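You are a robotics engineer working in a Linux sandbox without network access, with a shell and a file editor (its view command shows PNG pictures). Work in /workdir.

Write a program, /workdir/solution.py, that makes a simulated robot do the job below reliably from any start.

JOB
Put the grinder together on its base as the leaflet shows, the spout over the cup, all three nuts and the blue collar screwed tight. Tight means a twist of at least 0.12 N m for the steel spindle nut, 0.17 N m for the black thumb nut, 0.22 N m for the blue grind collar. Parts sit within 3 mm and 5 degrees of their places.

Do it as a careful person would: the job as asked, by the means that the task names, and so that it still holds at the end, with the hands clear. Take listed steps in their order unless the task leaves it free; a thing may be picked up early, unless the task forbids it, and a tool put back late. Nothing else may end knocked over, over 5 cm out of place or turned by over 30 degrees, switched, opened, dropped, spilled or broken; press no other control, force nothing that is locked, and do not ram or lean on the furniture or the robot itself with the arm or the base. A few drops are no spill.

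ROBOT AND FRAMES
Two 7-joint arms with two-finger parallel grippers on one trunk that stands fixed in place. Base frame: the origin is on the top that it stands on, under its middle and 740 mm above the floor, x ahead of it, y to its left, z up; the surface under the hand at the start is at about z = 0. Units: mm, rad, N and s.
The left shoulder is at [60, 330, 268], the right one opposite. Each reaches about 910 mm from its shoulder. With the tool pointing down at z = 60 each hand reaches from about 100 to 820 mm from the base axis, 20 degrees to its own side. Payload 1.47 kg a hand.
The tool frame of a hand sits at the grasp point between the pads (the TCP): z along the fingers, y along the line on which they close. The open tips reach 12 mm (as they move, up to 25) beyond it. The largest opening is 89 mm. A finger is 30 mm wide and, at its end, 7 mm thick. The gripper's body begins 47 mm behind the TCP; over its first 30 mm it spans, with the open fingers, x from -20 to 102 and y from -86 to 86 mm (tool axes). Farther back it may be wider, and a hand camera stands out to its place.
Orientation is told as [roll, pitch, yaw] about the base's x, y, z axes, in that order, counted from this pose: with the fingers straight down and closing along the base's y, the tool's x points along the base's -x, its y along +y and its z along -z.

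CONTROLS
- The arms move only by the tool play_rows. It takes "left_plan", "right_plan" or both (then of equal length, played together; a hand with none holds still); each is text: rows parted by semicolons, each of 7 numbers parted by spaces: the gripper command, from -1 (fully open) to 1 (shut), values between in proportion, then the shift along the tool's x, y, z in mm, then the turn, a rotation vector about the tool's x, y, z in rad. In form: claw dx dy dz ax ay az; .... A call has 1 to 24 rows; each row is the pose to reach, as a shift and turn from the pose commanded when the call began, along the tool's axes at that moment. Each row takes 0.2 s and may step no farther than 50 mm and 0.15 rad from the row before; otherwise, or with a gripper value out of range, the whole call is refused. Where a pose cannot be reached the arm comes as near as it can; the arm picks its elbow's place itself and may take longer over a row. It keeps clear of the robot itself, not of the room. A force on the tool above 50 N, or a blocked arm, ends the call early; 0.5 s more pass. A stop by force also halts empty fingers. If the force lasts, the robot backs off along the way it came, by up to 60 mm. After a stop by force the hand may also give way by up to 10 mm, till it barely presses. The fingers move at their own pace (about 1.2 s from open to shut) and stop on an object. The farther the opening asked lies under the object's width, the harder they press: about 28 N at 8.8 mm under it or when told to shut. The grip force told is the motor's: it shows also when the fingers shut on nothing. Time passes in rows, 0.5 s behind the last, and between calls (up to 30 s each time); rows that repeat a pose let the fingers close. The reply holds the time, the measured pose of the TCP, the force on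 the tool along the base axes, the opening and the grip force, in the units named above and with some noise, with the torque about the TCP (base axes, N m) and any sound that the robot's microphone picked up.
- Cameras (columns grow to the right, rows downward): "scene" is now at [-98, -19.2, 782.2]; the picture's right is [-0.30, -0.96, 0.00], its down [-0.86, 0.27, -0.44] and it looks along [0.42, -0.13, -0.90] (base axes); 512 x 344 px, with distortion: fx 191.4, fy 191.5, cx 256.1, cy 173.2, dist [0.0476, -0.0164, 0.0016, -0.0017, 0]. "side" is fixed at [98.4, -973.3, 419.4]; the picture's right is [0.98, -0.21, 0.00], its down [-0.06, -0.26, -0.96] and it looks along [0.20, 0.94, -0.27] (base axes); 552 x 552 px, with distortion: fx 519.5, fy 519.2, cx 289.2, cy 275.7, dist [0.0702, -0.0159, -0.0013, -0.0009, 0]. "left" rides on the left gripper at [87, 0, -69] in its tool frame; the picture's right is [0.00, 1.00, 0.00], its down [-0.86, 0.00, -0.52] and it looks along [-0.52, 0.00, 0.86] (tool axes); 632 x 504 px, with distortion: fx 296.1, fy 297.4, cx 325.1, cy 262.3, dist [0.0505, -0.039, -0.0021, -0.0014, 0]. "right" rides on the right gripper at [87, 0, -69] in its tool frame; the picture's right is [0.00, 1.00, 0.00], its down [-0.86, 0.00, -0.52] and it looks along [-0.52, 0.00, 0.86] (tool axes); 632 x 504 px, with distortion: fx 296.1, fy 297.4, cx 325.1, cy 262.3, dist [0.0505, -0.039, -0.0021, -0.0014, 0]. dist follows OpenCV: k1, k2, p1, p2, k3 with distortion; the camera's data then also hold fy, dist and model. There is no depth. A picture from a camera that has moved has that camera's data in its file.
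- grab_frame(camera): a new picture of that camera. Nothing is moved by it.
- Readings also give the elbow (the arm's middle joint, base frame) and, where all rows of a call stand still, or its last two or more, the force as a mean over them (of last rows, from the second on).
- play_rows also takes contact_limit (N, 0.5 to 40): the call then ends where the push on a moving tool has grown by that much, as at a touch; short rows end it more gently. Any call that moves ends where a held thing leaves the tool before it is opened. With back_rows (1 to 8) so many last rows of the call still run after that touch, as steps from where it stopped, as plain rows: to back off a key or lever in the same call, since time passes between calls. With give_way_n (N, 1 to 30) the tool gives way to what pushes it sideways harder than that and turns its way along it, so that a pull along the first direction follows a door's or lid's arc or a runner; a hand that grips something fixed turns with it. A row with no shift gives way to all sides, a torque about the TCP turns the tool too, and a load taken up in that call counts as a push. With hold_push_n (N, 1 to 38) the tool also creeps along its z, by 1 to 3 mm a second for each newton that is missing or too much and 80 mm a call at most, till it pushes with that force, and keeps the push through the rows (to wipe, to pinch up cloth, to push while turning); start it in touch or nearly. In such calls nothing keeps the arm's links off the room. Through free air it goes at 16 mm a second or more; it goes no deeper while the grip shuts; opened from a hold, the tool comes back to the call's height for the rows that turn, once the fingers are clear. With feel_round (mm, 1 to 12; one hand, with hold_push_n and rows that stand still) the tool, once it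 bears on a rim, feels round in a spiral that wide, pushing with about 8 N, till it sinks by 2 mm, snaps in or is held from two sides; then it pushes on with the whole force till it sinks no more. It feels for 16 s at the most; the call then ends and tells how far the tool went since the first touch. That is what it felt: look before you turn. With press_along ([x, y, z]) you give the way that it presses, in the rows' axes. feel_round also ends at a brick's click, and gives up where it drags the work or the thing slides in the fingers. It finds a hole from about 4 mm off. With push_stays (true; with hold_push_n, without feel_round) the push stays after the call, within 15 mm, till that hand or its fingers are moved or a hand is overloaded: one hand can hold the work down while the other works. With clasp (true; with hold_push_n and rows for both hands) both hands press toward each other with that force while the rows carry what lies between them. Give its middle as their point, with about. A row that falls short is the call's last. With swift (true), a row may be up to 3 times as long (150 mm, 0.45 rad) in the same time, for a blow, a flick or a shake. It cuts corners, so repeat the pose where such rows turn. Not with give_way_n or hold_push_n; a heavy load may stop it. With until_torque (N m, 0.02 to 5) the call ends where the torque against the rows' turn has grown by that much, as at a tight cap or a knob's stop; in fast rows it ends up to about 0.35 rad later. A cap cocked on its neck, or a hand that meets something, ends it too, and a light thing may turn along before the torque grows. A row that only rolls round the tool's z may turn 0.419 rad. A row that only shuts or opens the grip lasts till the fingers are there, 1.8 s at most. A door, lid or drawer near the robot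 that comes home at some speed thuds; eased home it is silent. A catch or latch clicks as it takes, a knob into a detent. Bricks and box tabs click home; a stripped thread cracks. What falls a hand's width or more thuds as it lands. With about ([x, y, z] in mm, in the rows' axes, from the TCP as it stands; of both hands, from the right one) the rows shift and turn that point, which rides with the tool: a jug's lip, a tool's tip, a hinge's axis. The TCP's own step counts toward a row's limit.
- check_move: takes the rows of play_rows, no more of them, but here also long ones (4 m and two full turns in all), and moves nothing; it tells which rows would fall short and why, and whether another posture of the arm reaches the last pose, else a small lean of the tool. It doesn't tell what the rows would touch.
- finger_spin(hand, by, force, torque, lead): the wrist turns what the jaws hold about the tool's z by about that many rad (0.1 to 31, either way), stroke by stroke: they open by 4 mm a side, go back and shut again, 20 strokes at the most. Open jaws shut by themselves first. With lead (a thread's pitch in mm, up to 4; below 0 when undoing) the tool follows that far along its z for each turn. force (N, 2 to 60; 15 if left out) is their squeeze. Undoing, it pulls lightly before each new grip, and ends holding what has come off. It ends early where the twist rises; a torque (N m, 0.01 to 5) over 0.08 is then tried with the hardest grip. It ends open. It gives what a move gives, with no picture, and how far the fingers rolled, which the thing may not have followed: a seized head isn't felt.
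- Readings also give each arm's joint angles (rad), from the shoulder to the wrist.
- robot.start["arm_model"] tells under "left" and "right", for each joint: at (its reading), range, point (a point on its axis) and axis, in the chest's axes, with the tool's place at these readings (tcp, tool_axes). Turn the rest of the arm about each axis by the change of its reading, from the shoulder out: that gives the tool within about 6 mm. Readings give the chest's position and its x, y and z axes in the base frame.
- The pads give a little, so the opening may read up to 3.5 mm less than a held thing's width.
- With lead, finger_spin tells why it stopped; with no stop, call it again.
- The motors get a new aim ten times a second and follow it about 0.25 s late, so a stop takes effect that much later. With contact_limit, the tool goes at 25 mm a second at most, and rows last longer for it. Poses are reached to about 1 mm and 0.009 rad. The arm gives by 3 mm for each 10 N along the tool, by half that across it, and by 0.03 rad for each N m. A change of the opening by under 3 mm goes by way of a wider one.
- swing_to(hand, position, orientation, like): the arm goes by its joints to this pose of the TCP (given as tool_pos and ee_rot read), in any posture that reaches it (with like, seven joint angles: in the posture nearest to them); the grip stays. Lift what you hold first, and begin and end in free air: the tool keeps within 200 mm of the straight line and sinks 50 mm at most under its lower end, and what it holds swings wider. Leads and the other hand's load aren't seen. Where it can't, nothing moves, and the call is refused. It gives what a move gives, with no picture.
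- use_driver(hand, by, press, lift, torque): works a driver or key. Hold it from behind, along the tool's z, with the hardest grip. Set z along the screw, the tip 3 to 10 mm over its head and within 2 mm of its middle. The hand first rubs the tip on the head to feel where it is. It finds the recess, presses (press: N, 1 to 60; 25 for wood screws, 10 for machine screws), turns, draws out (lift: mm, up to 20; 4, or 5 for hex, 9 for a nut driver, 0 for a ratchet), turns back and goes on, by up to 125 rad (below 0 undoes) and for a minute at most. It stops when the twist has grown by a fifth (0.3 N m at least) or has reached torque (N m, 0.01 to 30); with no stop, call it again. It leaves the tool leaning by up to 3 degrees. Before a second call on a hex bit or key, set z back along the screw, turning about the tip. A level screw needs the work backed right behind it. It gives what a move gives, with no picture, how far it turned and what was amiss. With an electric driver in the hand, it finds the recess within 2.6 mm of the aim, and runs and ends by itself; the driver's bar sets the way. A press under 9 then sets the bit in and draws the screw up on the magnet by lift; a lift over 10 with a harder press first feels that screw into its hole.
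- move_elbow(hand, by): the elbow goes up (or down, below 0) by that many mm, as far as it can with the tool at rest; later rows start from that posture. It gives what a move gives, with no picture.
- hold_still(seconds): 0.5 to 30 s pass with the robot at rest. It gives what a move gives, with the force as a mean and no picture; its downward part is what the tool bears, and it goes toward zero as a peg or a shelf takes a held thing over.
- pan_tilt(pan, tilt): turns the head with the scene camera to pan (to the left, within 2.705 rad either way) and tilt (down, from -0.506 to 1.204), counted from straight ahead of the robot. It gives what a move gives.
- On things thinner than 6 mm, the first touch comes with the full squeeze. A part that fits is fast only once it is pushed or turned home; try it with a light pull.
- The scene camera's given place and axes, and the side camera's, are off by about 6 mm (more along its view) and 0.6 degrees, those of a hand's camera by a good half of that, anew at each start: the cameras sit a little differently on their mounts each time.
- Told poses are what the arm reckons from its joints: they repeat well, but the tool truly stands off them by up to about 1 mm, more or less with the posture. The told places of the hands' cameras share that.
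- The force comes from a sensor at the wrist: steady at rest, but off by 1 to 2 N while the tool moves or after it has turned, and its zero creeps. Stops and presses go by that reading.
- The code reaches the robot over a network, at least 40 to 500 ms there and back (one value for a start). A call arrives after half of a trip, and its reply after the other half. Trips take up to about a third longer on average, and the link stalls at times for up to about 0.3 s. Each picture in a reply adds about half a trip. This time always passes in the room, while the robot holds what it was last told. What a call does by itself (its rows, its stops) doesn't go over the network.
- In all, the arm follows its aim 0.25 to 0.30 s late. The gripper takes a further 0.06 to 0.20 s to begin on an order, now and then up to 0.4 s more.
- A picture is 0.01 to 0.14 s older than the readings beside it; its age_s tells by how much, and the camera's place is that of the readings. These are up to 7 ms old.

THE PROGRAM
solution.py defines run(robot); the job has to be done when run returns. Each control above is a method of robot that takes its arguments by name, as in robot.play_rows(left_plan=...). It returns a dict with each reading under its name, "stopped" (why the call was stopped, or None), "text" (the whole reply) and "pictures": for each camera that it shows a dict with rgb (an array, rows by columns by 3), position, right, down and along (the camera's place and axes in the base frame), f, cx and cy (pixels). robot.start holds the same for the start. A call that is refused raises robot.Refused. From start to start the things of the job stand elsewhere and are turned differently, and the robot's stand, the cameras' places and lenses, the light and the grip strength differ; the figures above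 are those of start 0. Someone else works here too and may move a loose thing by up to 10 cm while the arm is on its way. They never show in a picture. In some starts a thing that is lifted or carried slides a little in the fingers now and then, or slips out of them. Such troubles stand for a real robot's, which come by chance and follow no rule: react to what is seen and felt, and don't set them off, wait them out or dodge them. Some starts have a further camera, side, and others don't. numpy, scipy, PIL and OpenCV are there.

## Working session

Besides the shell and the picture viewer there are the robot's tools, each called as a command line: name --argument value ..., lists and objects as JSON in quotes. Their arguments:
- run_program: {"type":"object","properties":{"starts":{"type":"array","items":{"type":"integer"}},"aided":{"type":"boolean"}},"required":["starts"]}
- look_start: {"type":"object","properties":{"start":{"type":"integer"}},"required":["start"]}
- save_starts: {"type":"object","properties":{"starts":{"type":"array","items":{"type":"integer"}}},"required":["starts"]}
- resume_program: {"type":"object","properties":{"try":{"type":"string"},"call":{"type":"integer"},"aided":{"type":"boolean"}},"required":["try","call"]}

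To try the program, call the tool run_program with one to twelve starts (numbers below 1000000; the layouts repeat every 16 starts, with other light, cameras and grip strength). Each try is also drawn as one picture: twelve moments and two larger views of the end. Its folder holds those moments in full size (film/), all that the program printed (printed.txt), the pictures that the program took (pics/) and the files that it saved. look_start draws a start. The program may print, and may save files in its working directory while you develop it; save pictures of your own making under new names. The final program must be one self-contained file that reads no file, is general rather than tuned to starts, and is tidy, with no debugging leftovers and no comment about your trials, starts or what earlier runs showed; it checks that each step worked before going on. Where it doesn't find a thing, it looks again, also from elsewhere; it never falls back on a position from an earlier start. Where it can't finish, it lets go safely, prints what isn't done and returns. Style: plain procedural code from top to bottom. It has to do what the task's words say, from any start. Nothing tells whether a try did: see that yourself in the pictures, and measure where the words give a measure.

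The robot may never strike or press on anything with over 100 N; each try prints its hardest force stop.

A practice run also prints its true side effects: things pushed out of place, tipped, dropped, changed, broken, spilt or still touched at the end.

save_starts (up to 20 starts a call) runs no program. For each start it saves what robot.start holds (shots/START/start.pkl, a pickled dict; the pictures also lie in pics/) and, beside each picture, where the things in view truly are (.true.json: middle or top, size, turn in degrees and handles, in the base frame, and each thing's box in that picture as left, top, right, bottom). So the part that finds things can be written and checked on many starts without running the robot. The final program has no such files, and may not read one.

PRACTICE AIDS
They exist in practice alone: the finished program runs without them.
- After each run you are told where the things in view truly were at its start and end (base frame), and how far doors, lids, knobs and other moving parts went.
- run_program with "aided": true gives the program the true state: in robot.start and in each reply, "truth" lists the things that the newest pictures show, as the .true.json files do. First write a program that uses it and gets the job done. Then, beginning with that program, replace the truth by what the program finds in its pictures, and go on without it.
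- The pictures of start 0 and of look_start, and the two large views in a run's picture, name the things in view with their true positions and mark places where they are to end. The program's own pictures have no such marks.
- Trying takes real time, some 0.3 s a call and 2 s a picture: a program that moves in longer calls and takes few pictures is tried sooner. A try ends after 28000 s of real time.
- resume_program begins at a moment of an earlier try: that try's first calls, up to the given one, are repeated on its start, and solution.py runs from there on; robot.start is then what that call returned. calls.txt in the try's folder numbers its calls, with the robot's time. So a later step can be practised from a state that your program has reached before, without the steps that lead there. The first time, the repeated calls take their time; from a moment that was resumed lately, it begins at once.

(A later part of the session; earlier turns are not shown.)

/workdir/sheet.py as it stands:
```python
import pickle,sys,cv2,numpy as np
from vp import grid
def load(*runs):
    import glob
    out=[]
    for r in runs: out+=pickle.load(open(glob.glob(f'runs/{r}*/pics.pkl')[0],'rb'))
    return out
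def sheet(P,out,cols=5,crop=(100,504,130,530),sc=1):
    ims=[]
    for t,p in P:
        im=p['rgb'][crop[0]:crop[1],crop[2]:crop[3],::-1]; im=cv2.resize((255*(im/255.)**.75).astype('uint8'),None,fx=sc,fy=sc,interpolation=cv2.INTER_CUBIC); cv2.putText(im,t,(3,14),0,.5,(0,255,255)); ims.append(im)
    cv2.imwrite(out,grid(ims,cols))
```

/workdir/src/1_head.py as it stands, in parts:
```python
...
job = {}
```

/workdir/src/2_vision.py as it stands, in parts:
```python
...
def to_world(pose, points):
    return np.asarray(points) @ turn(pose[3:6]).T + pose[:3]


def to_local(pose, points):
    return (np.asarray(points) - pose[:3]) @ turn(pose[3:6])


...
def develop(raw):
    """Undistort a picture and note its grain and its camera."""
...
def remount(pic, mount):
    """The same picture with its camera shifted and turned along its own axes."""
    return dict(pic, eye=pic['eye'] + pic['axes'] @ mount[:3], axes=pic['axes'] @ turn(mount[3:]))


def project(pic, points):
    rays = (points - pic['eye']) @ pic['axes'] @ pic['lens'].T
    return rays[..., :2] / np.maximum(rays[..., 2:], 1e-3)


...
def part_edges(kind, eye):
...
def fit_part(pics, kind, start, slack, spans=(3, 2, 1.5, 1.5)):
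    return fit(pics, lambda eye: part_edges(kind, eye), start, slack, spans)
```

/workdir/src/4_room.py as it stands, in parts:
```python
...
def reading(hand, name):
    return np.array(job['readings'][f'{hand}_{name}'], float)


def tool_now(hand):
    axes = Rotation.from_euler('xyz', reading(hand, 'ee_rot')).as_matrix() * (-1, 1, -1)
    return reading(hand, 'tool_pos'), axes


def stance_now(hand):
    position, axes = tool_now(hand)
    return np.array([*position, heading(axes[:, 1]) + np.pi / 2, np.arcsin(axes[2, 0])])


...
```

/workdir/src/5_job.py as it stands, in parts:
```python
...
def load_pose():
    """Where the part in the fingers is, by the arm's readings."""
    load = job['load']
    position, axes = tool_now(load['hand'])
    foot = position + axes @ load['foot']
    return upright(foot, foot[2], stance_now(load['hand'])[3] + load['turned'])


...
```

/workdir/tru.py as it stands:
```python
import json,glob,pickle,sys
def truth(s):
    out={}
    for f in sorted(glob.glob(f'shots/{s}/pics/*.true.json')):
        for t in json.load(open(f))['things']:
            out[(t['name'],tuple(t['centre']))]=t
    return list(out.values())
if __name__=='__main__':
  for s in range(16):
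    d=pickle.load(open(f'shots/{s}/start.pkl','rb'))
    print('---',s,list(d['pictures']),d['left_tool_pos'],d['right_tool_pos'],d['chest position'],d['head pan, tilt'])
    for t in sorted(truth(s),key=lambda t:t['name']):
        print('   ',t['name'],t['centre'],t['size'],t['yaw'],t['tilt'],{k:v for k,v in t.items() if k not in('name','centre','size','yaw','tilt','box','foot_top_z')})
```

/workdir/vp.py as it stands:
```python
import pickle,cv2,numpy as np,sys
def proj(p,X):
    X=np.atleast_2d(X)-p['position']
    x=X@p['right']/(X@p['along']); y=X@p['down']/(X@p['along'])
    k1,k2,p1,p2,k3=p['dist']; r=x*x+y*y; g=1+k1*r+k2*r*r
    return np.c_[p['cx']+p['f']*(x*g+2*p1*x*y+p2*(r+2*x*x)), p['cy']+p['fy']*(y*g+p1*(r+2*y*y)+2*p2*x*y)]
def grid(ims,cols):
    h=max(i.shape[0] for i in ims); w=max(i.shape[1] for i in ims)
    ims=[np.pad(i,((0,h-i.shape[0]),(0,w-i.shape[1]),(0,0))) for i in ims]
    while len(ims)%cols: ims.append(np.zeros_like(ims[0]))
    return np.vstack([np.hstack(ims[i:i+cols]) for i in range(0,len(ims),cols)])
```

```bash
cd /workdir && head -60 runs/013_start0/printed.txt | cut -c1-260; ls runs/013_start0; cat dv.py
```

```text
[0] scene base 0.58361423 [ 363. -102.    0.    0.    0.    0.]
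[10]   sight base 0.72893363 [351. -99.   0.   0.   0.   0.]
[10]   base [-2.8   0.21  0.2 ] 0.78
[26] calibrated right [ 350.04 -101.54    0.      0.      0.     -0.38    2.17   -0.61   -0.36   -5.45   -1.49   10.2 ] 0.6758201281617664
[56]   sight base 0.7452751 [350.04 -98.54   0.     0.     0.    -0.02]
[56]   base [-2.04  1.89  1.11] 0.56
[73] calibrated left [348.98 -99.5    0.     0.     0.     0.05   1.27   0.07  -4.96  -2.41   0.64  -4.36] 0.7514770289725087
[94] stock [('seal', [140.0, -51.0], 0.87), ('housing', [408.0, 93.0], 0.79), ('ring', [301.0, 196.0], 0.79), ('cone', [190.0, -183.0], 0.76), ('collar', [471.0, -82.0], 0.76), ('spindle nut', [385.0, -269.0], 0.7), ('thumb nut', [270.0, 278.0], 0.7), ('bush',
[94] STEP cup
[98]   straighten [-0.18 -0.78 -0.41  2.33 -0.28  1.54  0.33] [-0.83 -0.69  0.02  2.34  0.01  1.48 -0.01]
[98]   grip cup left r 278 roll 0.4 tilt 0.0 room 23
[102]   close [(0.85, 'cup', [-0.6, -0.7]), (0.23, 'hopper', [1.9, -3.1])]
[107]   low [-0.09 -0.44 60.1 ] dz -0.2 shift [-0.03  0.32  0.  ] 0.8
[109]   shut 52.0 shift [-0.07  0.11  0.  ] 0.73
[116]   base [-0.62 -0.06  0.1 ] 0.77
[116]   held 51.6 slid [3.03 0.76 0.  ] 0.47
[116]   SLID
[123]   stop play_rows stopped in row 5 (left hand): the force on the tool changed by as much as was asked; the commanded pose now lies on the row's line, as far along as th
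[123]   set down [248.65  23.85   1.2    0.     0.    -0.55] 51.6
[128]   straighten [-0.24 -0.13  1.28  2.64  0.24  0.55 -0.18] [ 0.89 -0.27  0.13  2.56  0.04  0.85 -0.03]
[128]   grip cup left r 360 roll 1.0 tilt 0.0 room 29
[131]   close [(0.83, 'cup', [-0.0, 0.0]), (0.4, 'hopper', [-0.4, 0.4])]
[136]   low [-0.49 -0.14 60.3 ] dz -0.0 shift [-0.95 -0.02  0.  ] 0.79
[138]   shut 51.1 shift [-0.73 -0.51  0.  ] 0.71
[145]   base [ 0.01 -0.03 -0.06] 0.77
[145]   held 51.1 slid [1.43 1.02 0.  ] 0.75
[145]   SLID
[153]   stop play_rows stopped in row 5 (left hand): the force on the tool changed by as much as was asked; the commanded pose now lies on the row's line, as far along as th
[154]   stop play_rows stopped in row 2 (left hand): the force on the tool changed by as much as was asked; the commanded pose now lies on the row's line, as far along as th
[154]   set down [248.84  25.13   2.8    0.     0.    -1.  ] 51.1
[155]   grip cup left r 359 roll 1.0 tilt 0.0 room 29
[158]   close [(0.84, 'cup', [-0.6, 0.1]), (0.35, 'hopper', [3.5, -0.7])]
[163]   low [-0.16  0.04 60.2 ] dz -0.1 shift [-0.61  0.44  0.  ] 0.81
[166]   shut 52.0 shift [-0.24 -0.37  0.  ] 0.73
[173]   base [-0.07  0.17 -0.08] 0.85
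[173]   held 52.0 slid [2.26 0.97 0.  ] 0.63
[173]   SLID
[180]   stop play_rows stopped in row 5 (left hand): the force on the tool changed by as much as was asked; the commanded pose now lies on the row's line, as far along as th
[180]   set down [249.21  24.64   0.6    0.     0.    -1.  ] 52.0
[185]   straighten [ 0.49 -0.04  0.53  2.65  0.04  0.53 -0.03] [ 1.16 -0.27 -0.14  2.55 -0.05  0.85  0.04]
[185]   grip cup left r 359 roll 1.0 tilt 0.0 room 29
[188]   close [(0.84, 'cup', [-0.5, -0.1]), (0.23, 'hopper', [3.4, -1.6])]
[192]   low [ 0.18 -0.1  60.3 ] dz -0.0 shift [-0.16  0.05  0.  ] 0.78
[194]   shut 51.1 shift [-0.21 -0.22  0.  ] 0.72
[202]   base [ 0.01 -0.23 -0.07] 0.8
[202]   held 51.1 slid [1.71 0.92 0.  ] 0.49
[202]   SLID
[209]   stop play_rows stopped in row 5 (left hand): the force on the tool changed by as much as was asked; the commanded pose now lies on the row's line, as far along as th
[210]   stop play_rows stopped in row 3 (left hand): the force on the tool changed by as much as was asked; the commanded pose now lies on the row's line, as far along as th
[210]   set down [249.57  24.38   4.8    0.     0.    -0.99] 51.1
[211]   grip cup left r 360 roll 1.0 tilt 0.0 room 29
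[214]   close [(0.8, 'cup', [-0.6, 0.4]), (0.34, 'hopper', [3.6, -0.4])]
[219]   low [ 0.09 -0.04 59.5 ] dz -0.8 shift [-0.39 -0.    0.  ] 0.82
[221]   shut 52.0 shift [-0.33 -0.7   0.  ] 0.71
[229]   base [-0.32 -0.15 -0.08] 0.83
[229]   held 52.0 slid [1.71 1.18 0.  ] 0.77
[229]   SLID
[236]   stop play_rows stopped in row 5 (left hand): the force on the tool changed by as much as was asked; the commanded pose now lies on the row's line, as far along as th
[236]   set down [248.41  25.42   0.3    0.     0.    -1.  ] 52.0
[238]   grip cup left r 358 roll 1.0 tilt 0.0 room 29
calls.txt
film
film.png
pics
printed.txt
s001_findbase.pkl
s002_cal.pkl
s003_cal.pkl
s004_cal.pkl
s005_cal.pkl
s006_survey.pkl
s007_survey.pkl
s008_survey.pkl
s009_survey.pkl
s010_findbase.pkl
s011_cal.pkl
s012_cal.pkl
s013_cal.pkl
s014_cal.pkl
s015_survey.pkl
s016_survey.pkl
s017_survey.pkl
s018_survey.pkl
s019_close_cup.pkl
s020_low_cup.pkl
s021_shut_cup.pkl
s022_over_cup.pkl
s023_close_cup.pkl
s024_low_cup.pkl
s025_shut_cup.pkl
s026_over_cup.pkl
s027_close_cup.pkl
s028_low_cup.pkl
s029_shut_cup.pkl
s030_over_cup.pkl
s031_close_cup.pkl
s032_low_cup.pkl
s033_shut_cup.pkl
s034_over_cup.pkl
s035_close_cup.pkl
s036_low_cup.pkl
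s037_shut_cup.pkl
s038_over_cup.pkl
s039_close_cup.pkl
s040_low_cup.pkl
s041_shut_cup.pkl
s042_over_cup.pkl
solution.py
import glob,pickle,json,os,time
exec(open('/workdir/src/1_head.py').read()); exec(open('/workdir/src/2_vision.py').read())
for f in ('3_find',):
    if os.path.exists(f'/workdir/src/{f}.py'): exec(open(f'/workdir/src/{f}.py').read())
np.set_printoptions(precision=2,suppress=True,linewidth=220)
from vp import grid as tile
from sheet import load
from tru import truth
KIND={'copper grounds cup':'cup','brass bush':'bush','white sweeper wheel':'sweeper','cone burr':'cone','green feed worm':'worm','steel spindle nut':'spindle nut','burr housing':'housing','black thumb nut':'thumb nut','grey ring burr':'ring','blue grind collar':'collar','red throat seal':'seal','clear bean hopper':'hopper','yellow finger guard':'guard','black hopper lid':'lid'}
def tpose(t):
    c=np.array(t['centre'][:2],float); yaw=0
    if 'housing' in t['name']: yaw=np.radians(t['yaw']+90); c=c+22*unit(yaw)
    return upright(c,0,wrap(yaw))
def overlay(pic,model,pose,size=300,pad=12,label=''):
    C,seen=model(to_local(pose,pic['eye'])); u=project(pic,to_world(pose,C))[seen]
    lo,hi=u.min(0)-pad,u.max(0)+pad; c=(lo+hi)/2; k=size/(hi-lo).max()
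    A=np.array([[k,0,size/2-k*c[0]],[0,k,size/2-k*c[1]]]); im=cv2.warpAffine(pic['image'][...,::-1],A,(size,size),flags=cv2.INTER_CUBIC)
    im=(255*(im/255.)**.7).astype('uint8')
    for v in np.round(u*k+A[:,2]).astype(int):
        if 0<=v.min() and v.max()<size: im[v[1],v[0]]=(255,0,255)
    cv2.putText(im,label,(2,11),0,.4,(0,255,255)); return im
def bundle(x,views,prior,spans=(3,2,1.5,1.5,1.5),eps=None):
    """views(x) -> list of (pic, world curves, seen); prior: sigma for each number"""
    x=np.array(x,float); x0=x.copy(); prior=np.array(prior,float); free=np.flatnonzero(prior)
    for span in spans:
        V=views(x); U=[project(p,C) for p,C,s in V]; E=[nearest_edges(v[0],u,span) for v,u in zip(V,U)]; S=[v[2]&in_frame(v[0],u) for v,u in zip(V,U)]
        J=[]
        for i in free:
            y=x.copy(); y[i]+=prior[i]*.003
            J.append(np.concatenate([((project(p,C)-u)*e[0]).sum(-1)[s] if C.shape[:2]==u.shape[:2] else np.zeros(s.sum()) for (p,C,_),u,e,s in zip(views(y),U,E,S)])/.003)
        J=np.array(J).T; off,cl,ln=[np.concatenate([e[k][s] for e,s in zip(E,S)]) for k in(1,2,3)]; miss=off; ch=(x-x0)[free]/prior[free]
        for sc in span*np.array([1,.6,.4,.3,.3]):
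            W=J.T*(cl*ln/(1+(miss/sc)**2)**2); st=np.linalg.solve(W@J+np.eye(len(free)),W@off-ch); miss=off-J@st
        x[free]+=st*prior[free]
    return x,np.average(cl*np.exp(-(miss/.9)**2),weights=ln)
```

```bash
cd /workdir && for s in 1 2 5; do echo == $s; head -42 runs/013_start$s/printed.txt | cut -c1-420; done
```

```text
== 1
[0] scene base 0.66612196 [ 342. -105.    0.    0.    0.    0.]
[10]   sight base 0.7461219 [348. -99.   0.   0.   0.   0.]
[10]   base [-1.2  -2.42  0.19] 0.65
[28] calibrated right [ 349.87 -100.74    0.      0.      0.     -0.14    0.74   -0.15   -2.82    0.65   -1.27    6.67] 0.727286748585305
[59]   sight base 0.7482991 [346.87 -94.74   0.     0.     0.    -0.02]
[59]   base [-0.73  1.32  0.96] 0.55
[77] calibrated left [349.27 -99.19   0.     0.     0.    -0.09   0.95  -0.18  -6.22   4.88   1.43  -3.65] 0.7606927240274792
[100] stock [('housing', [465.0, 141.0], 0.89), ('seal', [140.0, -25.0], 0.87), ('cup', [283.0, 78.0], 0.84), ('lid', [334.0, -466.0], 0.78), ('ring', [284.0, -259.0], 0.78), ('thumb nut', [393.0, 347.0], 0.74), ('collar', [150.0, -133.0], 0.74), ('bush', [373.0, -268.0], 0.72), ('guard', [320.0, 187.0], 0.72), ('thumb nut', [313.0, 278.0], 0.71), ('cone', [476.0, -135.0], 0.7), ('worm', [198.0, -355.0], 0.7), ('spin
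[100] STEP cup
[105]   straighten [-0.18 -0.77 -0.41  2.33 -0.28  1.54  0.33] [-0.78 -0.69 -0.02  2.34 -0.01  1.48  0.01]
[105]   grip cup left r 337 roll 0.4 tilt 0.0 room 29
[109]   close [(0.83, 'cup', [0.6, -0.7]), (0.38, 'hopper', [2.8, -2.3])]
[114]   low [-0.25  0.31 59.9 ] dz -0.4 shift [-0.27 -0.56  0.  ] 0.83
[117]   shut 51.5 shift [-0.27 -0.24  0.  ] 0.78
[124]   base [-0.75  0.17 -0.21] 0.88
[124]   held 51.5 slid [2.54 1.39 0.  ] 0.78
[124]   SLID
[134]   stop play_rows stopped in row 5 (left hand): the force on the tool changed by as much as was asked; the commanded pose now lies on the row's line, as far along as th
[134]   set down [349.89  75.31   0.1    0.     0.    -0.27] 51.5
[139]   straighten [-0.12  0.06  0.83  2.55 -0.09  0.55  0.07] [ 0.7  -0.18  0.02  2.47  0.    0.85  0.  ]
[139]   grip cup left r 386 roll 0.4 tilt 0.0 room 19
[141]   close [(0.84, 'cup', [-0.5, 0.3])]
[146]   low [ 0.3  -0.22 60.3 ] dz -0.0 shift [-0.52  0.    0.  ] 0.79
[149]   shut 51.5 shift [-0.31 -0.33  0.  ] 0.73
[156]   base [-0.    0.17  0.09] 0.86
[156]   held 51.5 slid [2.4  1.37 0.  ] 0.78
[156]   SLID
[165]   stop play_rows stopped in row 5 (left hand): the force on the tool changed by as much as was asked; the commanded pose now lies on the row's line, as far along as th
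[165]   set down [349.76  76.09   0.     0.     0.    -0.39] 51.5
[167]   grip cup left r 385 roll 0.4 tilt 0.0 room 19
[170]   close [(0.84, 'cup', [-0.2, 0.2])]
[175]   low [-0.72  0.32 60.3 ] dz -0.0 shift [-0.45  0.1   0.  ] 0.78
[177]   shut 51.5 shift [-0.37 -0.38  0.  ] 0.74
[185]   base [-0.12  0.1   0.13] 0.82
[185]   held 51.5 slid [2.98 1.76 0.  ] 0.68
[185]   SLID
[194]   stop play_rows stopped in row 5 (left hand): the force on the tool changed by as much as was asked; the commanded pose now lies on the row's line, as far along as th
[194]   set down [349.67  75.04   0.6    0.     0.    -0.4 ] 51.2
[196]   grip cup left r 386 roll 0.4 tilt 0.0 room 19
[198]   close [(0.82, 'cup', [-0.6, 0.5]), (0.37, 'hopper', [-0.4, -2.0])]
[203]   low [ 0.35 -0.29 59.9 ] dz -0.4 shift [-0.48 -0.02  0.  ] 0.78
[206]   shut 51.2 shift [-0.61 -0.56  0.  ] 0.71
== 2
[0] scene base 0.5517722 [387.   183.     0.     0.     0.    -0.78]
[10]   sight base 0.7482581 [387.   177.     0.     0.     0.    -0.78]
[10]   base [-0.53 -0.89 -0.31] 0.65
[26] calibrated right [387.88 176.89   0.     0.     0.   -45.11  -0.61  -0.28  -3.03  -2.92   0.73   0.67] 0.7776905695107116
[44]   sight base 0.76915765 [384.88 179.89   0.     0.     0.    -0.78]
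[44]   base [-1.14  0.93 -0.12] 0.78
[60] calibrated left [389.12 177.92   0.     0.     0.   -45.22   0.41  -3.16  -3.74   2.87  -0.49   5.32] 0.7662986565292067
[80] stock [('seal', [289.0, 344.0], 0.88), ('collar', [499.0, 94.0], 0.82), ('cup', [471.0, 534.0], 0.82), ('lid', [143.0, 205.0], 0.81), ('bush', [114.0, 141.0], 0.73), ('worm', [375.0, 30.0], 0.72), ('ring', [360.0, 454.0], 0.71), ('thumb nut', [473.0, 385.0], 0.71), ('thumb nut', [546.0, 374.0], 0.68), ('sweeper', [21.0, 137.0], 0.64), ('spindle nut', [289.0, -20.0], 0.62), ('cone', [331.0, -84.0], 0.62), ('housi
[80] STEP cup
[80]   grip cup left r 459 roll -0.6 tilt 0.0 room 62
[84]   close [(0.84, 'cup', [-1.1, 0.6]), (0.37, 'hopper', [2.5, -1.0])]
[89]   low [-0.05  0.47 59.7 ] dz -0.6 shift [-0.3  -0.69  0.  ] 0.83
[91]   shut 51.1 shift [-0.09 -0.8   0.  ] 0.75
[97]   base [ 0.15  0.25 -0.04] 0.75
[97]   held 51.1 slid [-1.16  1.95  0.  ] 0.64
[97]   SLID
[105]   stop play_rows stopped in row 5 (left hand): the force on the tool changed by as much as was asked; the commanded pose now lies on the row's line, as far along as th
[105]   set down [548.7  195.49   0.2    0.     0.    -0.13] 51.1
[106]   grip cup left r 507 roll -0.2 tilt 0.0 room 32
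[108]   close [(0.79, 'cup', [0.1, 0.5]), (0.18, 'hopper', [3.6, -3.2])]
[112]   low [-0.    0.23 60.3 ] dz -0.0 shift [-0.27 -0.42  0.  ] 0.79
[114]   shut 51.9 shift [-0.56 -0.77  0.  ] 0.7
[120]   base [-0.1   0.28 -0.23] 0.86
[120]   held 51.9 slid [-0.45  2.31  0.  ] 0.68
[120]   SLID
[128]   stop play_rows stopped in row 5 (left hand): the force on the tool changed by as much as was asked; the commanded pose now lies on the row's line, as far along as th
[128]   set down [548.88 194.75   0.5    0.     0.     0.2 ] 51.9
[130]   grip cup left r 507 roll -0.2 tilt 0.0 room 31
[131]   close [(0.85, 'cup', [-0.7, 1.0]), (0.16, 'hopper', [3.6, -0.9])]
[136]   low [ 0.28  0.13 60.8 ] dz 0.5 shift [-0.2  -0.17  0.  ] 0.79
[137]   shut 51.1 shift [-0.01 -1.25  0.  ] 0.74
[144]   base [-0.51 -0.12  0.18] 0.88
[144]   held 51.1 slid [0.03 1.85 0.  ] 0.75
[144]   SLID
[152]   set down [549.03 194.73   0.     0.     0.     0.19] 51.1
[153]   grip cup left r 507 roll -0.2 tilt 0.0 room 32
[155]   close [(0.78, 'cup', [0.9, 0.6])]
[159]   low [-0.73  0.25 60.9 ] dz 0.6 shift [-0.88 -0.43  0.  ] 0.78
[160]   shut 51.9 shift [-0.79 -0.84  0.  ] 0.75
[167]   base [ 0.73  0.01 -0.14] 0.84
[167]   held 51.9 slid [-0.48  1.85  0.  ] 0.64
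[167]   SLID
== 5
[0] scene base 0.64880735 [348.   -99.     0.     0.     0.     0.04]
[9]   sight base 0.7513544 [348. -96.   0.   0.   0.   0.]
[9]   base [-1.82  1.19 -0.4 ] 0.86
[25] calibrated right [350.14 -96.64   0.     0.     0.    -3.43   6.74  -1.15   1.78  -2.07 -24.41  45.66] 0.5610853921330871
[52]   sight base 0.7481377 [ 350.14 -102.64    0.      0.      0.     -0.02]
[52]   base [-0.77 -0.15  1.19] 0.78
[67] calibrated left [ 348.46 -102.2     0.      0.      0.     -0.02   -0.35   -0.15    2.52   -0.87    4.5     0.04] 0.7702891557942037
[87] stock [('seal', [245.0, 55.0], 0.9), ('housing', [490.0, 198.0], 0.9), ('lid', [399.0, -537.0], 0.86), ('cup', [463.0, 33.0], 0.86), ('bush', [350.0, -432.0], 0.84), ('collar', [409.0, -298.0], 0.77), ('cone', [312.0, -374.0], 0.74), ('thumb nut', [231.0, 336.0], 0.74), ('thumb nut', [259.0, 277.0], 0.71), ('guard', [114.0, 178.0], 0.71), ('sweeper', [194.0, -302.0], 0.69), ('ring', [145.0, -46.0], 0.66), ('spin
[87] STEP cup
[91]   straighten [-0.16 -0.77 -0.42  2.32 -0.29  1.54  0.34] [-0.78 -0.68 -0.02  2.33 -0.01  1.49  0.01]
[91]   grip cup left r 501 roll 0.4 tilt 0.0 room 20
[96]   close [(0.78, 'cup', [0.0, 0.0])]
[100]   low [ 0.58 -0.22 60.  ] dz -0.3 shift [-0.13 -0.15  0.  ] 0.78
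[103]   shut 51.5 shift [0.24 1.03 0.  ] 0.75
[109]   base [ 0.03  0.14 -0.02] 0.73
[109]   held 51.5 slid [ 0.15 -1.87  0.  ] 0.82
[109]   SLID
[117]   stop play_rows stopped in row 5 (left hand): the force on the tool changed by as much as was asked; the commanded pose now lies on the row's line, as far along as th
[117]   set down [473.89  22.88   0.2    0.     0.    -0.41] 51.5
[122]   straighten [-0.04  0.51  0.72  2.04 -0.48  0.77  0.33] [ 0.62  0.23  0.02  1.99 -0.01  0.93  0.  ]
[122]   grip cup left r 515 roll 0.4 tilt 0.0 room 19
[123]   close [(0.75, 'cup', [-0.3, -0.9]), (0.31, 'hopper', [1.6, -3.0])]
[128]   low [-0.19 -0.03 59.7 ] dz -0.6 shift [-0.31  0.26  0.  ] 0.8
[130]   shut 51.5 shift [-0.14  1.08  0.  ] 0.77
[137]   base [-0.65  0.15  0.06] 0.85
[137]   held 51.5 slid [ 1.06 -1.87  0.  ] 0.61
[137]   SLID
[144]   stop play_rows stopped in row 5 (left hand): the force on the tool changed by as much as was asked; the commanded pose now lies on the row's line, as far along as th
[144]   set down [472.38  23.09   0.1    0.     0.    -0.4 ] 51.5
[146]   grip cup left r 514 roll 0.4 tilt 0.0 room 19
[148]   close [(0.7, 'cup', [-0.3, -1.1]), (0.35, 'hopper', [0.8, -1.6])]
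[152]   low [ 0.38 -0.33 60.3 ] dz -0.0 shift [-0.03 -0.13  0.  ] 0.8
[154]   shut 51.9 shift [0.36 1.18 0.  ] 0.71
[161]   base [0.03 0.05 0.04] 0.88
[161]   held 51.9 slid [ 0.3  -1.96  0.  ] 0.56
[161]   SLID
[169]   stop play_rows stopped in row 5 (left hand): the force on the tool changed by as much as was asked; the commanded pose now lies on the row's line, as far along as th
[169]   set down [472.61  22.72   0.4    0.     0.    -0.39] 51.9
[170]   grip cup left r 514 roll 0.4 tilt 0.0 room 19
[172]   close [(0.77, 'cup', [-0.6, -1.1]), (0.36, 'hopper', [0.1, -1.3])]
[176]   low [ 0.03  0.31 60.1 ] dz -0.2 shift [0.04 0.   0.  ] 0.79
[178]   shut 51.5 shift [0.32 1.14 0.  ] 0.74
```

```bash
cd /workdir && cat > dr.py <<'E'
# dev env for looking at pictures dumped by a run
from dv import *
import dv
G=dv.__dict__
for f in('4_room','5_job'): exec(open(f'/workdir/src/{f}.py').read(),G)
def note(*w): print(*w)
G['note']=note
globals().update({k:v for k,v in G.items() if not k.startswith('__')})
def shot(path):
    tag,hand,raw,state=pickle.load(open(path,'rb')); job.clear(); job.update(state); job['sightings']=[]
    return hand,remount(develop(raw),job['mount'][hand])
def shots(run,pat='*'): return sorted(glob.glob(f'/workdir/runs/{run}/s[0-9]*_{pat}.pkl'))
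def save(ims,cols,name='a'):
    h=max(i.shape[0] for i in ims); w=max(i.shape[1] for i in ims); rows=-(-len(ims)//cols)
    out=np.zeros((rows*h,cols*w,3),'uint8')
    for k,i in enumerate(ims): out[k//cols*h:k//cols*h+i.shape[0],k%cols*w:k%cols*w+i.shape[1]]=i
    cv2.imwrite(f'/workdir/v/{name}.png',out)
E
cat > t1.py <<'E'
from dr import *
ims=[]
for run in('013_start1','013_start5'):
    for p in shots(run,'*_cup')[1:4]:
        hand,pic=shot(p); e=load_pose()
        pose,q=fit_part([pic],'cup',e,[2,2,0,0,0,0],(8,5,3,2,2))
        pose2,q2=fit_part([pic],'cup',pose,[2,2,2,.05,.05,0],(3,2,2,1.5,1.5))
        P,A=tool_now(hand)
        print(p[-22:],reading(hand,'ee_rot'),reading(hand,'force'),'foot',job['load']['foot'],(pose[:3]-P)@A,round(q,2),'| free',(pose2[:3]-P)@A,pose2[3:]@A,round(q2,2),'cam',(pic['eye']-P)@A)
        im=pic['image'][150:504,130:520,::-1].copy()
        C,seen=part_edges('cup',to_local(pose,pic['eye'])); u=project(pic,to_world(pose,C))[seen]-(130,150)
        im=cv2.resize(im,None,fx=1.5,fy=1.5,interpolation=cv2.INTER_CUBIC)
        for v in np.round((u+.5)*1.5-.5).astype(int):
            if 0<=v.min() and v[0]<im.shape[1] and v[1]<im.shape[0]: im[v[1],v[0]]=(255,0,255)
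        ims.append(im)
save(ims,3)
E
python3 t1.py
```

```text
tart1/s020_low_cup.pkl [-0.   -0.    2.69] [-0.2  0.3  0.2] foot [-0.25  0.31 59.9 ] [-0.52 -0.25 59.9 ] 0.84 | free [-0.64 -0.36 59.8 ] [ 0. -0.  0.] 0.86 cam [ 88.99   0.44 -74.  ]
art1/s021_shut_cup.pkl [-0.  -0.   2.7] [-0.4  0.3  0.5] foot [-0.25  0.   59.9 ] [-0.52 -0.24 59.9 ] 0.78 | free [-0.97 -0.41 60.06] [ 0.   -0.01 -0.  ] 0.83 cam [ 88.9    0.57 -74.  ]
art1/s022_over_cup.pkl [-0.   -0.01 -0.  ] [-1.6 -0.3 -0.8] foot [-0.25  0.   59.9 ] [ 2.02  1.15 59.89] 0.78 | free [ 1.67  1.1  60.01] [-0.01 -0.01 -3.59] 0.81 cam [ 91.03   1.54 -73.97]
tart5/s020_low_cup.pkl [0.   0.   2.91] [-0.1 -0.1 -0.2] foot [ 0.58 -0.22 60.  ] [ 0.45 -0.37 60.  ] 0.78 | free [ 0.38 -0.24 59.88] [-0. -0.  0.] 0.83 cam [ 85.55   0.65 -66.57]
art5/s021_shut_cup.pkl [0.   0.   2.91] [-0.1  0.3 -0.1] foot [ 0.58  0.   60.  ] [ 0.83  1.03 60.  ] 0.75 | free [ 0.35  1.25 60.23] [-0.01 -0.    0.  ] 0.8 cam [ 85.55   0.65 -66.46]
art5/s022_over_cup.pkl [-0.  0. -0.] [ 0.4  0.  -1.8] foot [ 0.58  0.   60.  ] [ 0.98 -0.84 60.  ] 0.82 | free [ 0.93 -0.79 59.98] [ 0.   -0.01 -3.37] 0.82 cam [ 85.83  -1.54 -66.76]
```

```bash
cd /workdir && cat > t1.py <<'E'
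from dr import *
for run in('013_start1','013_start5'):
    for p in shots(run)[:30]:
        tag,hand,raw,state=pickle.load(open(p,'rb')); job.update(state)
        P,A=tool_now(hand); pic=develop(raw)
        R0=np.array([[0,1,0],[-.857,0,-.515],[-.515,0,.857]]).T
        print(p[-20:],hand,'yaw %.2f'%stance_now(hand)[3],'P',P,'cam in tool',(pic['eye']-P)@A,'off in base',pic['eye']-P-A@[87,0,-69],Rotation.from_matrix(A.T@pic['axes']@R0.T).as_rotvec()*1e3,raw.get('age_s'))
E
python3 t1.py
```

```text
t1/s001_findbase.pkl right yaw 0.68 P [ 297.3 -140.4  330.3] cam in tool [ 86.19   0.5  -69.46] off in base [-0.32 -0.9   0.46] [ 0.44 -2.17 -0.54] 0.021
_start1/s002_cal.pkl right yaw 4.60 P [353.3 -44.2 215. ] cam in tool [ 87.75  -0.17 -69.8 ] off in base [ 0.08 -0.76  0.8 ] [-0.69 -4.43 -1.66] 0.024
_start1/s003_cal.pkl right yaw -0.12 P [ 337.5 -100.2  184.7] cam in tool [ 86.57   0.75 -69.6 ] off in base [-0.51 -0.7   0.6 ] [ 0.71 -3.2  -1.15] 0.032
_start1/s004_cal.pkl right yaw 1.46 P [ 340.1 -158.4  215.2] cam in tool [ 85.91  -0.14 -69.96] off in base [-0.26 -1.07  0.95] [-0.57 -2.1  -0.77] 0.03
_start1/s005_cal.pkl right yaw 3.03 P [ 357.1 -102.1  184.7] cam in tool [ 87.01  -0.86 -69.75] off in base [-0.1  -0.85  0.75] [-0.35 -3.14 -0.74] 0.038
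art1/s006_survey.pkl right yaw 1.25 P [147.7 -64.1 329.6] cam in tool [ 85.77   0.03 -69.54] off in base [-0.36 -1.17  0.55] [ 0.18 -0.96 -2.38] 0.037
art1/s007_survey.pkl right yaw 0.45 P [ 483.5 -127.2  329.1] cam in tool [ 85.95  -0.05 -69.86] off in base [-1.15 -0.5   0.51] [ 1.36 -2.42 -3.08] 0.021
art1/s008_survey.pkl right yaw 0.20 P [ 334.3 -273.7  330.3] cam in tool [ 86.31   0.58 -69.3 ] off in base [-0.56 -0.71  0.3 ] [-0.19 -3.73 -0.8 ] 0.026
art1/s009_survey.pkl right yaw -0.80 P [ 254.2 -531.1  329.8] cam in tool [ 86.85   0.08 -69.51] off in base [-0.17  0.05  0.51] [-1.93 -2.71 -2.33] 0.024
t1/s010_findbase.pkl left yaw -0.98 P [318.  -53.7 330.1] cam in tool [ 85.18   0.09 -69.1 ] off in base [-1.09  1.46  0.1 ] [ 1.02 -2.23 -0.85] 0.02
_start1/s011_cal.pkl left yaw 2.95 P [ 402.6 -104.   215.1] cam in tool [ 87.58   0.47 -69.  ] off in base [-0.48  0.57  0.  ] [-1.28 -1.41 -0.54] 0.022
_start1/s012_cal.pkl left yaw 4.52 P [348.3 -82.8 184.9] cam in tool [ 86.52   1.   -68.93] off in base [-0.89  0.67 -0.06] [-1.18 -3.89  0.8 ] 0.02
_start1/s013_cal.pkl left yaw -0.19 P [290.  -83.3 215.2] cam in tool [ 85.48  -0.88 -68.83] off in base [-1.33  1.15 -0.17] [ 0.18 -2.54  0.3 ] 0.018
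_start1/s014_cal.pkl left yaw 1.38 P [ 344.5 -103.4  184.6] cam in tool [ 87.48  -1.31 -68.86] off in base [-1.19  0.73 -0.14] [-0.43 -2.66 -0.17] 0.05
art1/s015_survey.pkl left yaw -1.25 P [147.6  63.9 330.5] cam in tool [ 85.62   0.71 -68.87] off in base [-1.11  1.08 -0.13] [-0.58 -3.82 -1.49] 0.044
art1/s016_survey.pkl left yaw -0.45 P [483.8 125.9 331.2] cam in tool [ 85.17  -0.41 -68.93] off in base [-1.37  1.13 -0.6 ] [ 0.45 -3.82 -1.62] 0.049
art1/s017_survey.pkl left yaw -0.19 P [332.8 273.5 328.8] cam in tool [ 85.94  -0.45 -68.63] off in base [-0.95  0.64 -0.37] [-0.06 -4.14  0.82] 0.049
art1/s018_survey.pkl left yaw 0.80 P [254.8 531.  330.5] cam in tool [ 86.71  -1.49 -68.72] off in base [-1.27  0.83 -0.27] [-0.85 -2.62 -1.86] 0.031
1/s019_close_cup.pkl left yaw -0.45 P [231.1 103.  143.6] cam in tool [ 85.99  -0.74 -68.93] off in base [-0.59  1.1  -0.07] [-0.5  -4.11 -1.67] 0.027
rt1/s020_low_cup.pkl left yaw -0.45 P [284.4  77.3  59.9] cam in tool [ 85.61  -0.51 -68.77] off in base [-1.03  1.06 -0.23] [ 0.95 -3.13 -1.94] 0.027
t1/s021_shut_cup.pkl left yaw -0.45 P [284.5  77.3  60.1] cam in tool [ 85.52  -0.38 -68.77] off in base [-1.17  0.98 -0.23] [ 0.86 -2.99 -1.03] 0.032
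t1/s022_over_cup.pkl left yaw 3.14 P [406.9 -98.8 215.6] cam in tool [ 87.66   0.61 -68.74] off in base [-0.66  0.61 -0.26] [-0.65 -2.12 -3.7 ] 0.031
1/s023_close_cup.pkl left yaw -0.32 P [296.   93.6 143. ] cam in tool [ 85.72  -0.75 -68.77] off in base [-0.98  1.11 -0.23] [-0.1  -2.6  -0.61] 0.039
rt1/s024_low_cup.pkl left yaw -0.33 P [349.1  75.5  60.3] cam in tool [ 85.46  -0.55 -68.97] off in base [-1.28  1.02 -0.03] [ 0.48 -2.36 -2.26] 0.04
t1/s025_shut_cup.pkl left yaw -0.33 P [349.2  75.5  60.5] cam in tool [ 85.46  -0.55 -68.87] off in base [-1.28  1.02 -0.13] [ 0.28 -2.23 -2.28] 0.021
t1/s026_over_cup.pkl left yaw 3.14 P [405.6 -99.  215. ] cam in tool [ 87.94   0.76 -68.62] off in base [-0.94  0.77 -0.37] [-0.13 -2.84 -2.41] 0.021
1/s027_close_cup.pkl left yaw -0.32 P [295.2  94.1 143. ] cam in tool [ 85.84  -0.91 -68.77] off in base [-0.81  1.23 -0.23] [ 0.15 -3.58 -1.17] 0.042
rt1/s028_low_cup.pkl left yaw -0.32 P [350.   76.6  60.3] cam in tool [ 85.55  -0.42 -68.9 ] off in base [-1.24  0.86 -0.11] [ 0.88 -2.58 -1.3 ] 0.036
t1/s029_shut_cup.pkl left yaw -0.32 P [350.2  76.5  60.6] cam in tool [ 85.45  -0.39 -68.9 ] off in base [-1.34  0.86 -0.11] [ 0.92 -2.22 -1.26] 0.017
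t1/s030_over_cup.pkl left yaw 3.14 P [405.2 -99.  215.3] cam in tool [ 87.46   0.93 -68.58] off in base [-0.46  0.92 -0.43] [-0.49 -1.56 -1.99] 0.05
t5/s001_findbase.pkl right yaw 0.67 P [ 304.2 -134.7  329.8] cam in tool [ 87.41   0.36 -69.77] off in base [ 0.55 -0.02  0.78] [ 0.2  -2.95  1.29] 0.037
_start5/s002_cal.pkl right yaw 4.62 P [350.5 -37.5 214.7] cam in tool [ 86.34  -1.   -69.81] off in base [1.07 0.56 0.8 ] [-0.25 -2.72  0.13] 0.051
_start5/s003_cal.pkl right yaw -0.10 P [336.7 -94.1 186. ] cam in tool [ 87.51  -0.12 -69.94] off in base [0.51 0.07 0.94] [ 0.93 -2.9  -0.  ] 0.046
_start5/s004_cal.pkl right yaw 1.47 P [ 339.8 -151.4  214.4] cam in tool [ 86.62   0.98 -69.65] off in base [ 0.94 -0.48  0.65] [ 0.85 -2.14  1.95] 0.028
_start5/s005_cal.pkl right yaw 3.05 P [356.4 -95.8 185.3] cam in tool [ 85.85   0.19 -69.53] off in base [1.16 0.07 0.53] [ 0.02 -1.45  0.86] 0.044
art5/s006_survey.pkl right yaw 1.25 P [147.7 -63.7 329.5] cam in tool [ 87.04   0.99 -69.76] off in base [ 0.95 -0.27  0.76] [ 0.64 -0.68 -0.56] 0.05
art5/s007_survey.pkl right yaw 0.45 P [ 484.4 -125.3  328.8] cam in tool [ 87.6    0.14 -69.65] off in base [0.41 0.04 0.8 ] [-0.84 -1.69  0.94] 0.031
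art5/s008_survey.pkl right yaw 0.20 P [ 333.5 -273.9  329.8] cam in tool [ 87.75   0.24 -69.62] off in base [ 0.78 -0.08  0.63] [-0.01 -4.09  1.19] 0.031
art5/s009_survey.pkl right yaw -0.80 P [ 253.7 -530.1  330.2] cam in tool [ 87.4   -0.83 -69.5 ] off in base [0.87 0.28 0.5 ] [-0.55 -2.36  0.52] 0.044
t5/s010_findbase.pkl left yaw -0.96 P [318.1 -49.6 330.9] cam in tool [ 87.26   0.67 -68.62] off in base [-0.4  -0.59 -0.37] [-0.64 -3.02  1.5 ] 0.038
_start5/s011_cal.pkl left yaw 2.94 P [ 405.8 -114.1  214.9] cam in tool [ 86.84  -1.18 -68.63] off in base [-0.08 -1.19 -0.37] [ 0.7  -2.68  0.61] 0.049
_start5/s012_cal.pkl left yaw 4.52 P [351.1 -93.3 184.3] cam in tool [ 87.72   0.1  -68.83] off in base [-0.24 -0.69 -0.17] [-1.3  -1.99  1.64] 0.054
_start5/s013_cal.pkl left yaw -0.20 P [293.1 -91.3 215.5] cam in tool [ 86.68   0.96 -68.84] off in base [-0.51 -0.88 -0.16] [ 1.59 -2.65  0.28] 0.049
_start5/s014_cal.pkl left yaw 1.38 P [ 348.2 -112.7  185.1] cam in tool [ 85.44  -0.16 -68.97] off in base [-0.46 -1.5  -0.03] [-0.32 -1.72  1.7 ] 0.031
art5/s015_survey.pkl left yaw -1.25 P [148.7  64.1 330.5] cam in tool [ 87.57   0.76 -68.74] off in base [-0.54 -0.78 -0.26] [-0.3  -3.76  0.64] 0.054
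art5/s016_survey.pkl left yaw -0.46 P [483.4 124.6 329.4] cam in tool [ 86.69   1.23 -69.17] off in base [-0.85 -0.95  0.07] [ 0.81 -2.07  0.87] 0.045
art5/s017_survey.pkl left yaw -0.19 P [333.7 273.5 331. ] cam in tool [ 86.37   0.84 -68.97] off in base [-0.78 -0.7  -0.03] [-0.19 -2.36  0.91] 0.051
art5/s018_survey.pkl left yaw 0.80 P [255.1 531.6 330. ] cam in tool [ 85.92   0.31 -68.8 ] off in base [-0.53 -0.99 -0.2 ] [ 0.77 -2.94  0.77] 0.034
5/s019_close_cup.pkl left yaw -0.23 P [408.6  47.6 141.1] cam in tool [ 86.64   0.83 -68.63] off in base [-0.54 -0.73 -0.37] [-0.89 -2.58  0.86] 0.025
rt5/s020_low_cup.pkl left yaw -0.23 P [462.5  33.1  60. ] cam in tool [ 86.73   1.01 -68.8 ] off in base [-0.5  -0.92 -0.2 ] [ 0.73 -3.08  1.25] 0.038
t5/s021_shut_cup.pkl left yaw -0.23 P [462.5  33.2  60.3] cam in tool [ 86.73   1.01 -68.7 ] off in base [-0.5  -0.92 -0.3 ] [ 0.83 -2.68  1.25] 0.028
t5/s022_over_cup.pkl left yaw 3.14 P [ 405.5 -102.1  214.9] cam in tool [ 87.    -1.19 -69.  ] off in base [-0.   -1.19  0.  ] [-1.08 -1.51 -0.56] 0.048
5/s023_close_cup.pkl left yaw -0.24 P [418.3  36.4 142.9] cam in tool [ 86.83   0.99 -68.99] off in base [-0.4  -0.92 -0.01] [-0.27 -3.85  1.93] 0.056
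rt5/s024_low_cup.pkl left yaw -0.24 P [473.7  21.9  59.7] cam in tool [ 86.52   0.86 -68.93] off in base [-0.66 -0.72 -0.07] [-0.09 -3.61 -0.2 ] 0.039
t5/s025_shut_cup.pkl left yaw -0.24 P [473.7  22.   59.8] cam in tool [ 86.62   0.84 -69.03] off in base [-0.56 -0.72  0.03] [-0.   -3.44 -0.24] 0.035
t5/s026_over_cup.pkl left yaw 3.15 P [ 406.4 -101.9  215.5] cam in tool [ 87.24  -1.1  -68.62] off in base [-0.24 -1.1  -0.37] [-1.16 -2.37 -0.02] 0.046
5/s027_close_cup.pkl left yaw -0.24 P [416.4  37.5 142.9] cam in tool [ 86.64   1.36 -68.78] off in base [-0.68 -1.24 -0.23] [ 0.59 -2.2   0.71] 0.052
rt5/s028_low_cup.pkl left yaw -0.24 P [471.9  21.9  60.3] cam in tool [ 86.45   1.09 -69.04] off in base [-0.79 -0.93  0.05] [ 1.16 -1.82 -0.13] 0.032
t5/s029_shut_cup.pkl left yaw -0.24 P [471.9  22.   60.5] cam in tool [ 86.45   0.95 -68.94] off in base [-0.76 -0.79 -0.05] [-0.61 -1.71 -0.13] 0.041
t5/s030_over_cup.pkl left yaw 3.14 P [ 403.8 -102.   215.3] cam in tool [ 87.04  -1.01 -68.52] off in base [-0.04 -1.01 -0.47] [-0.21 -2.4  -0.1 ] 0.025
```

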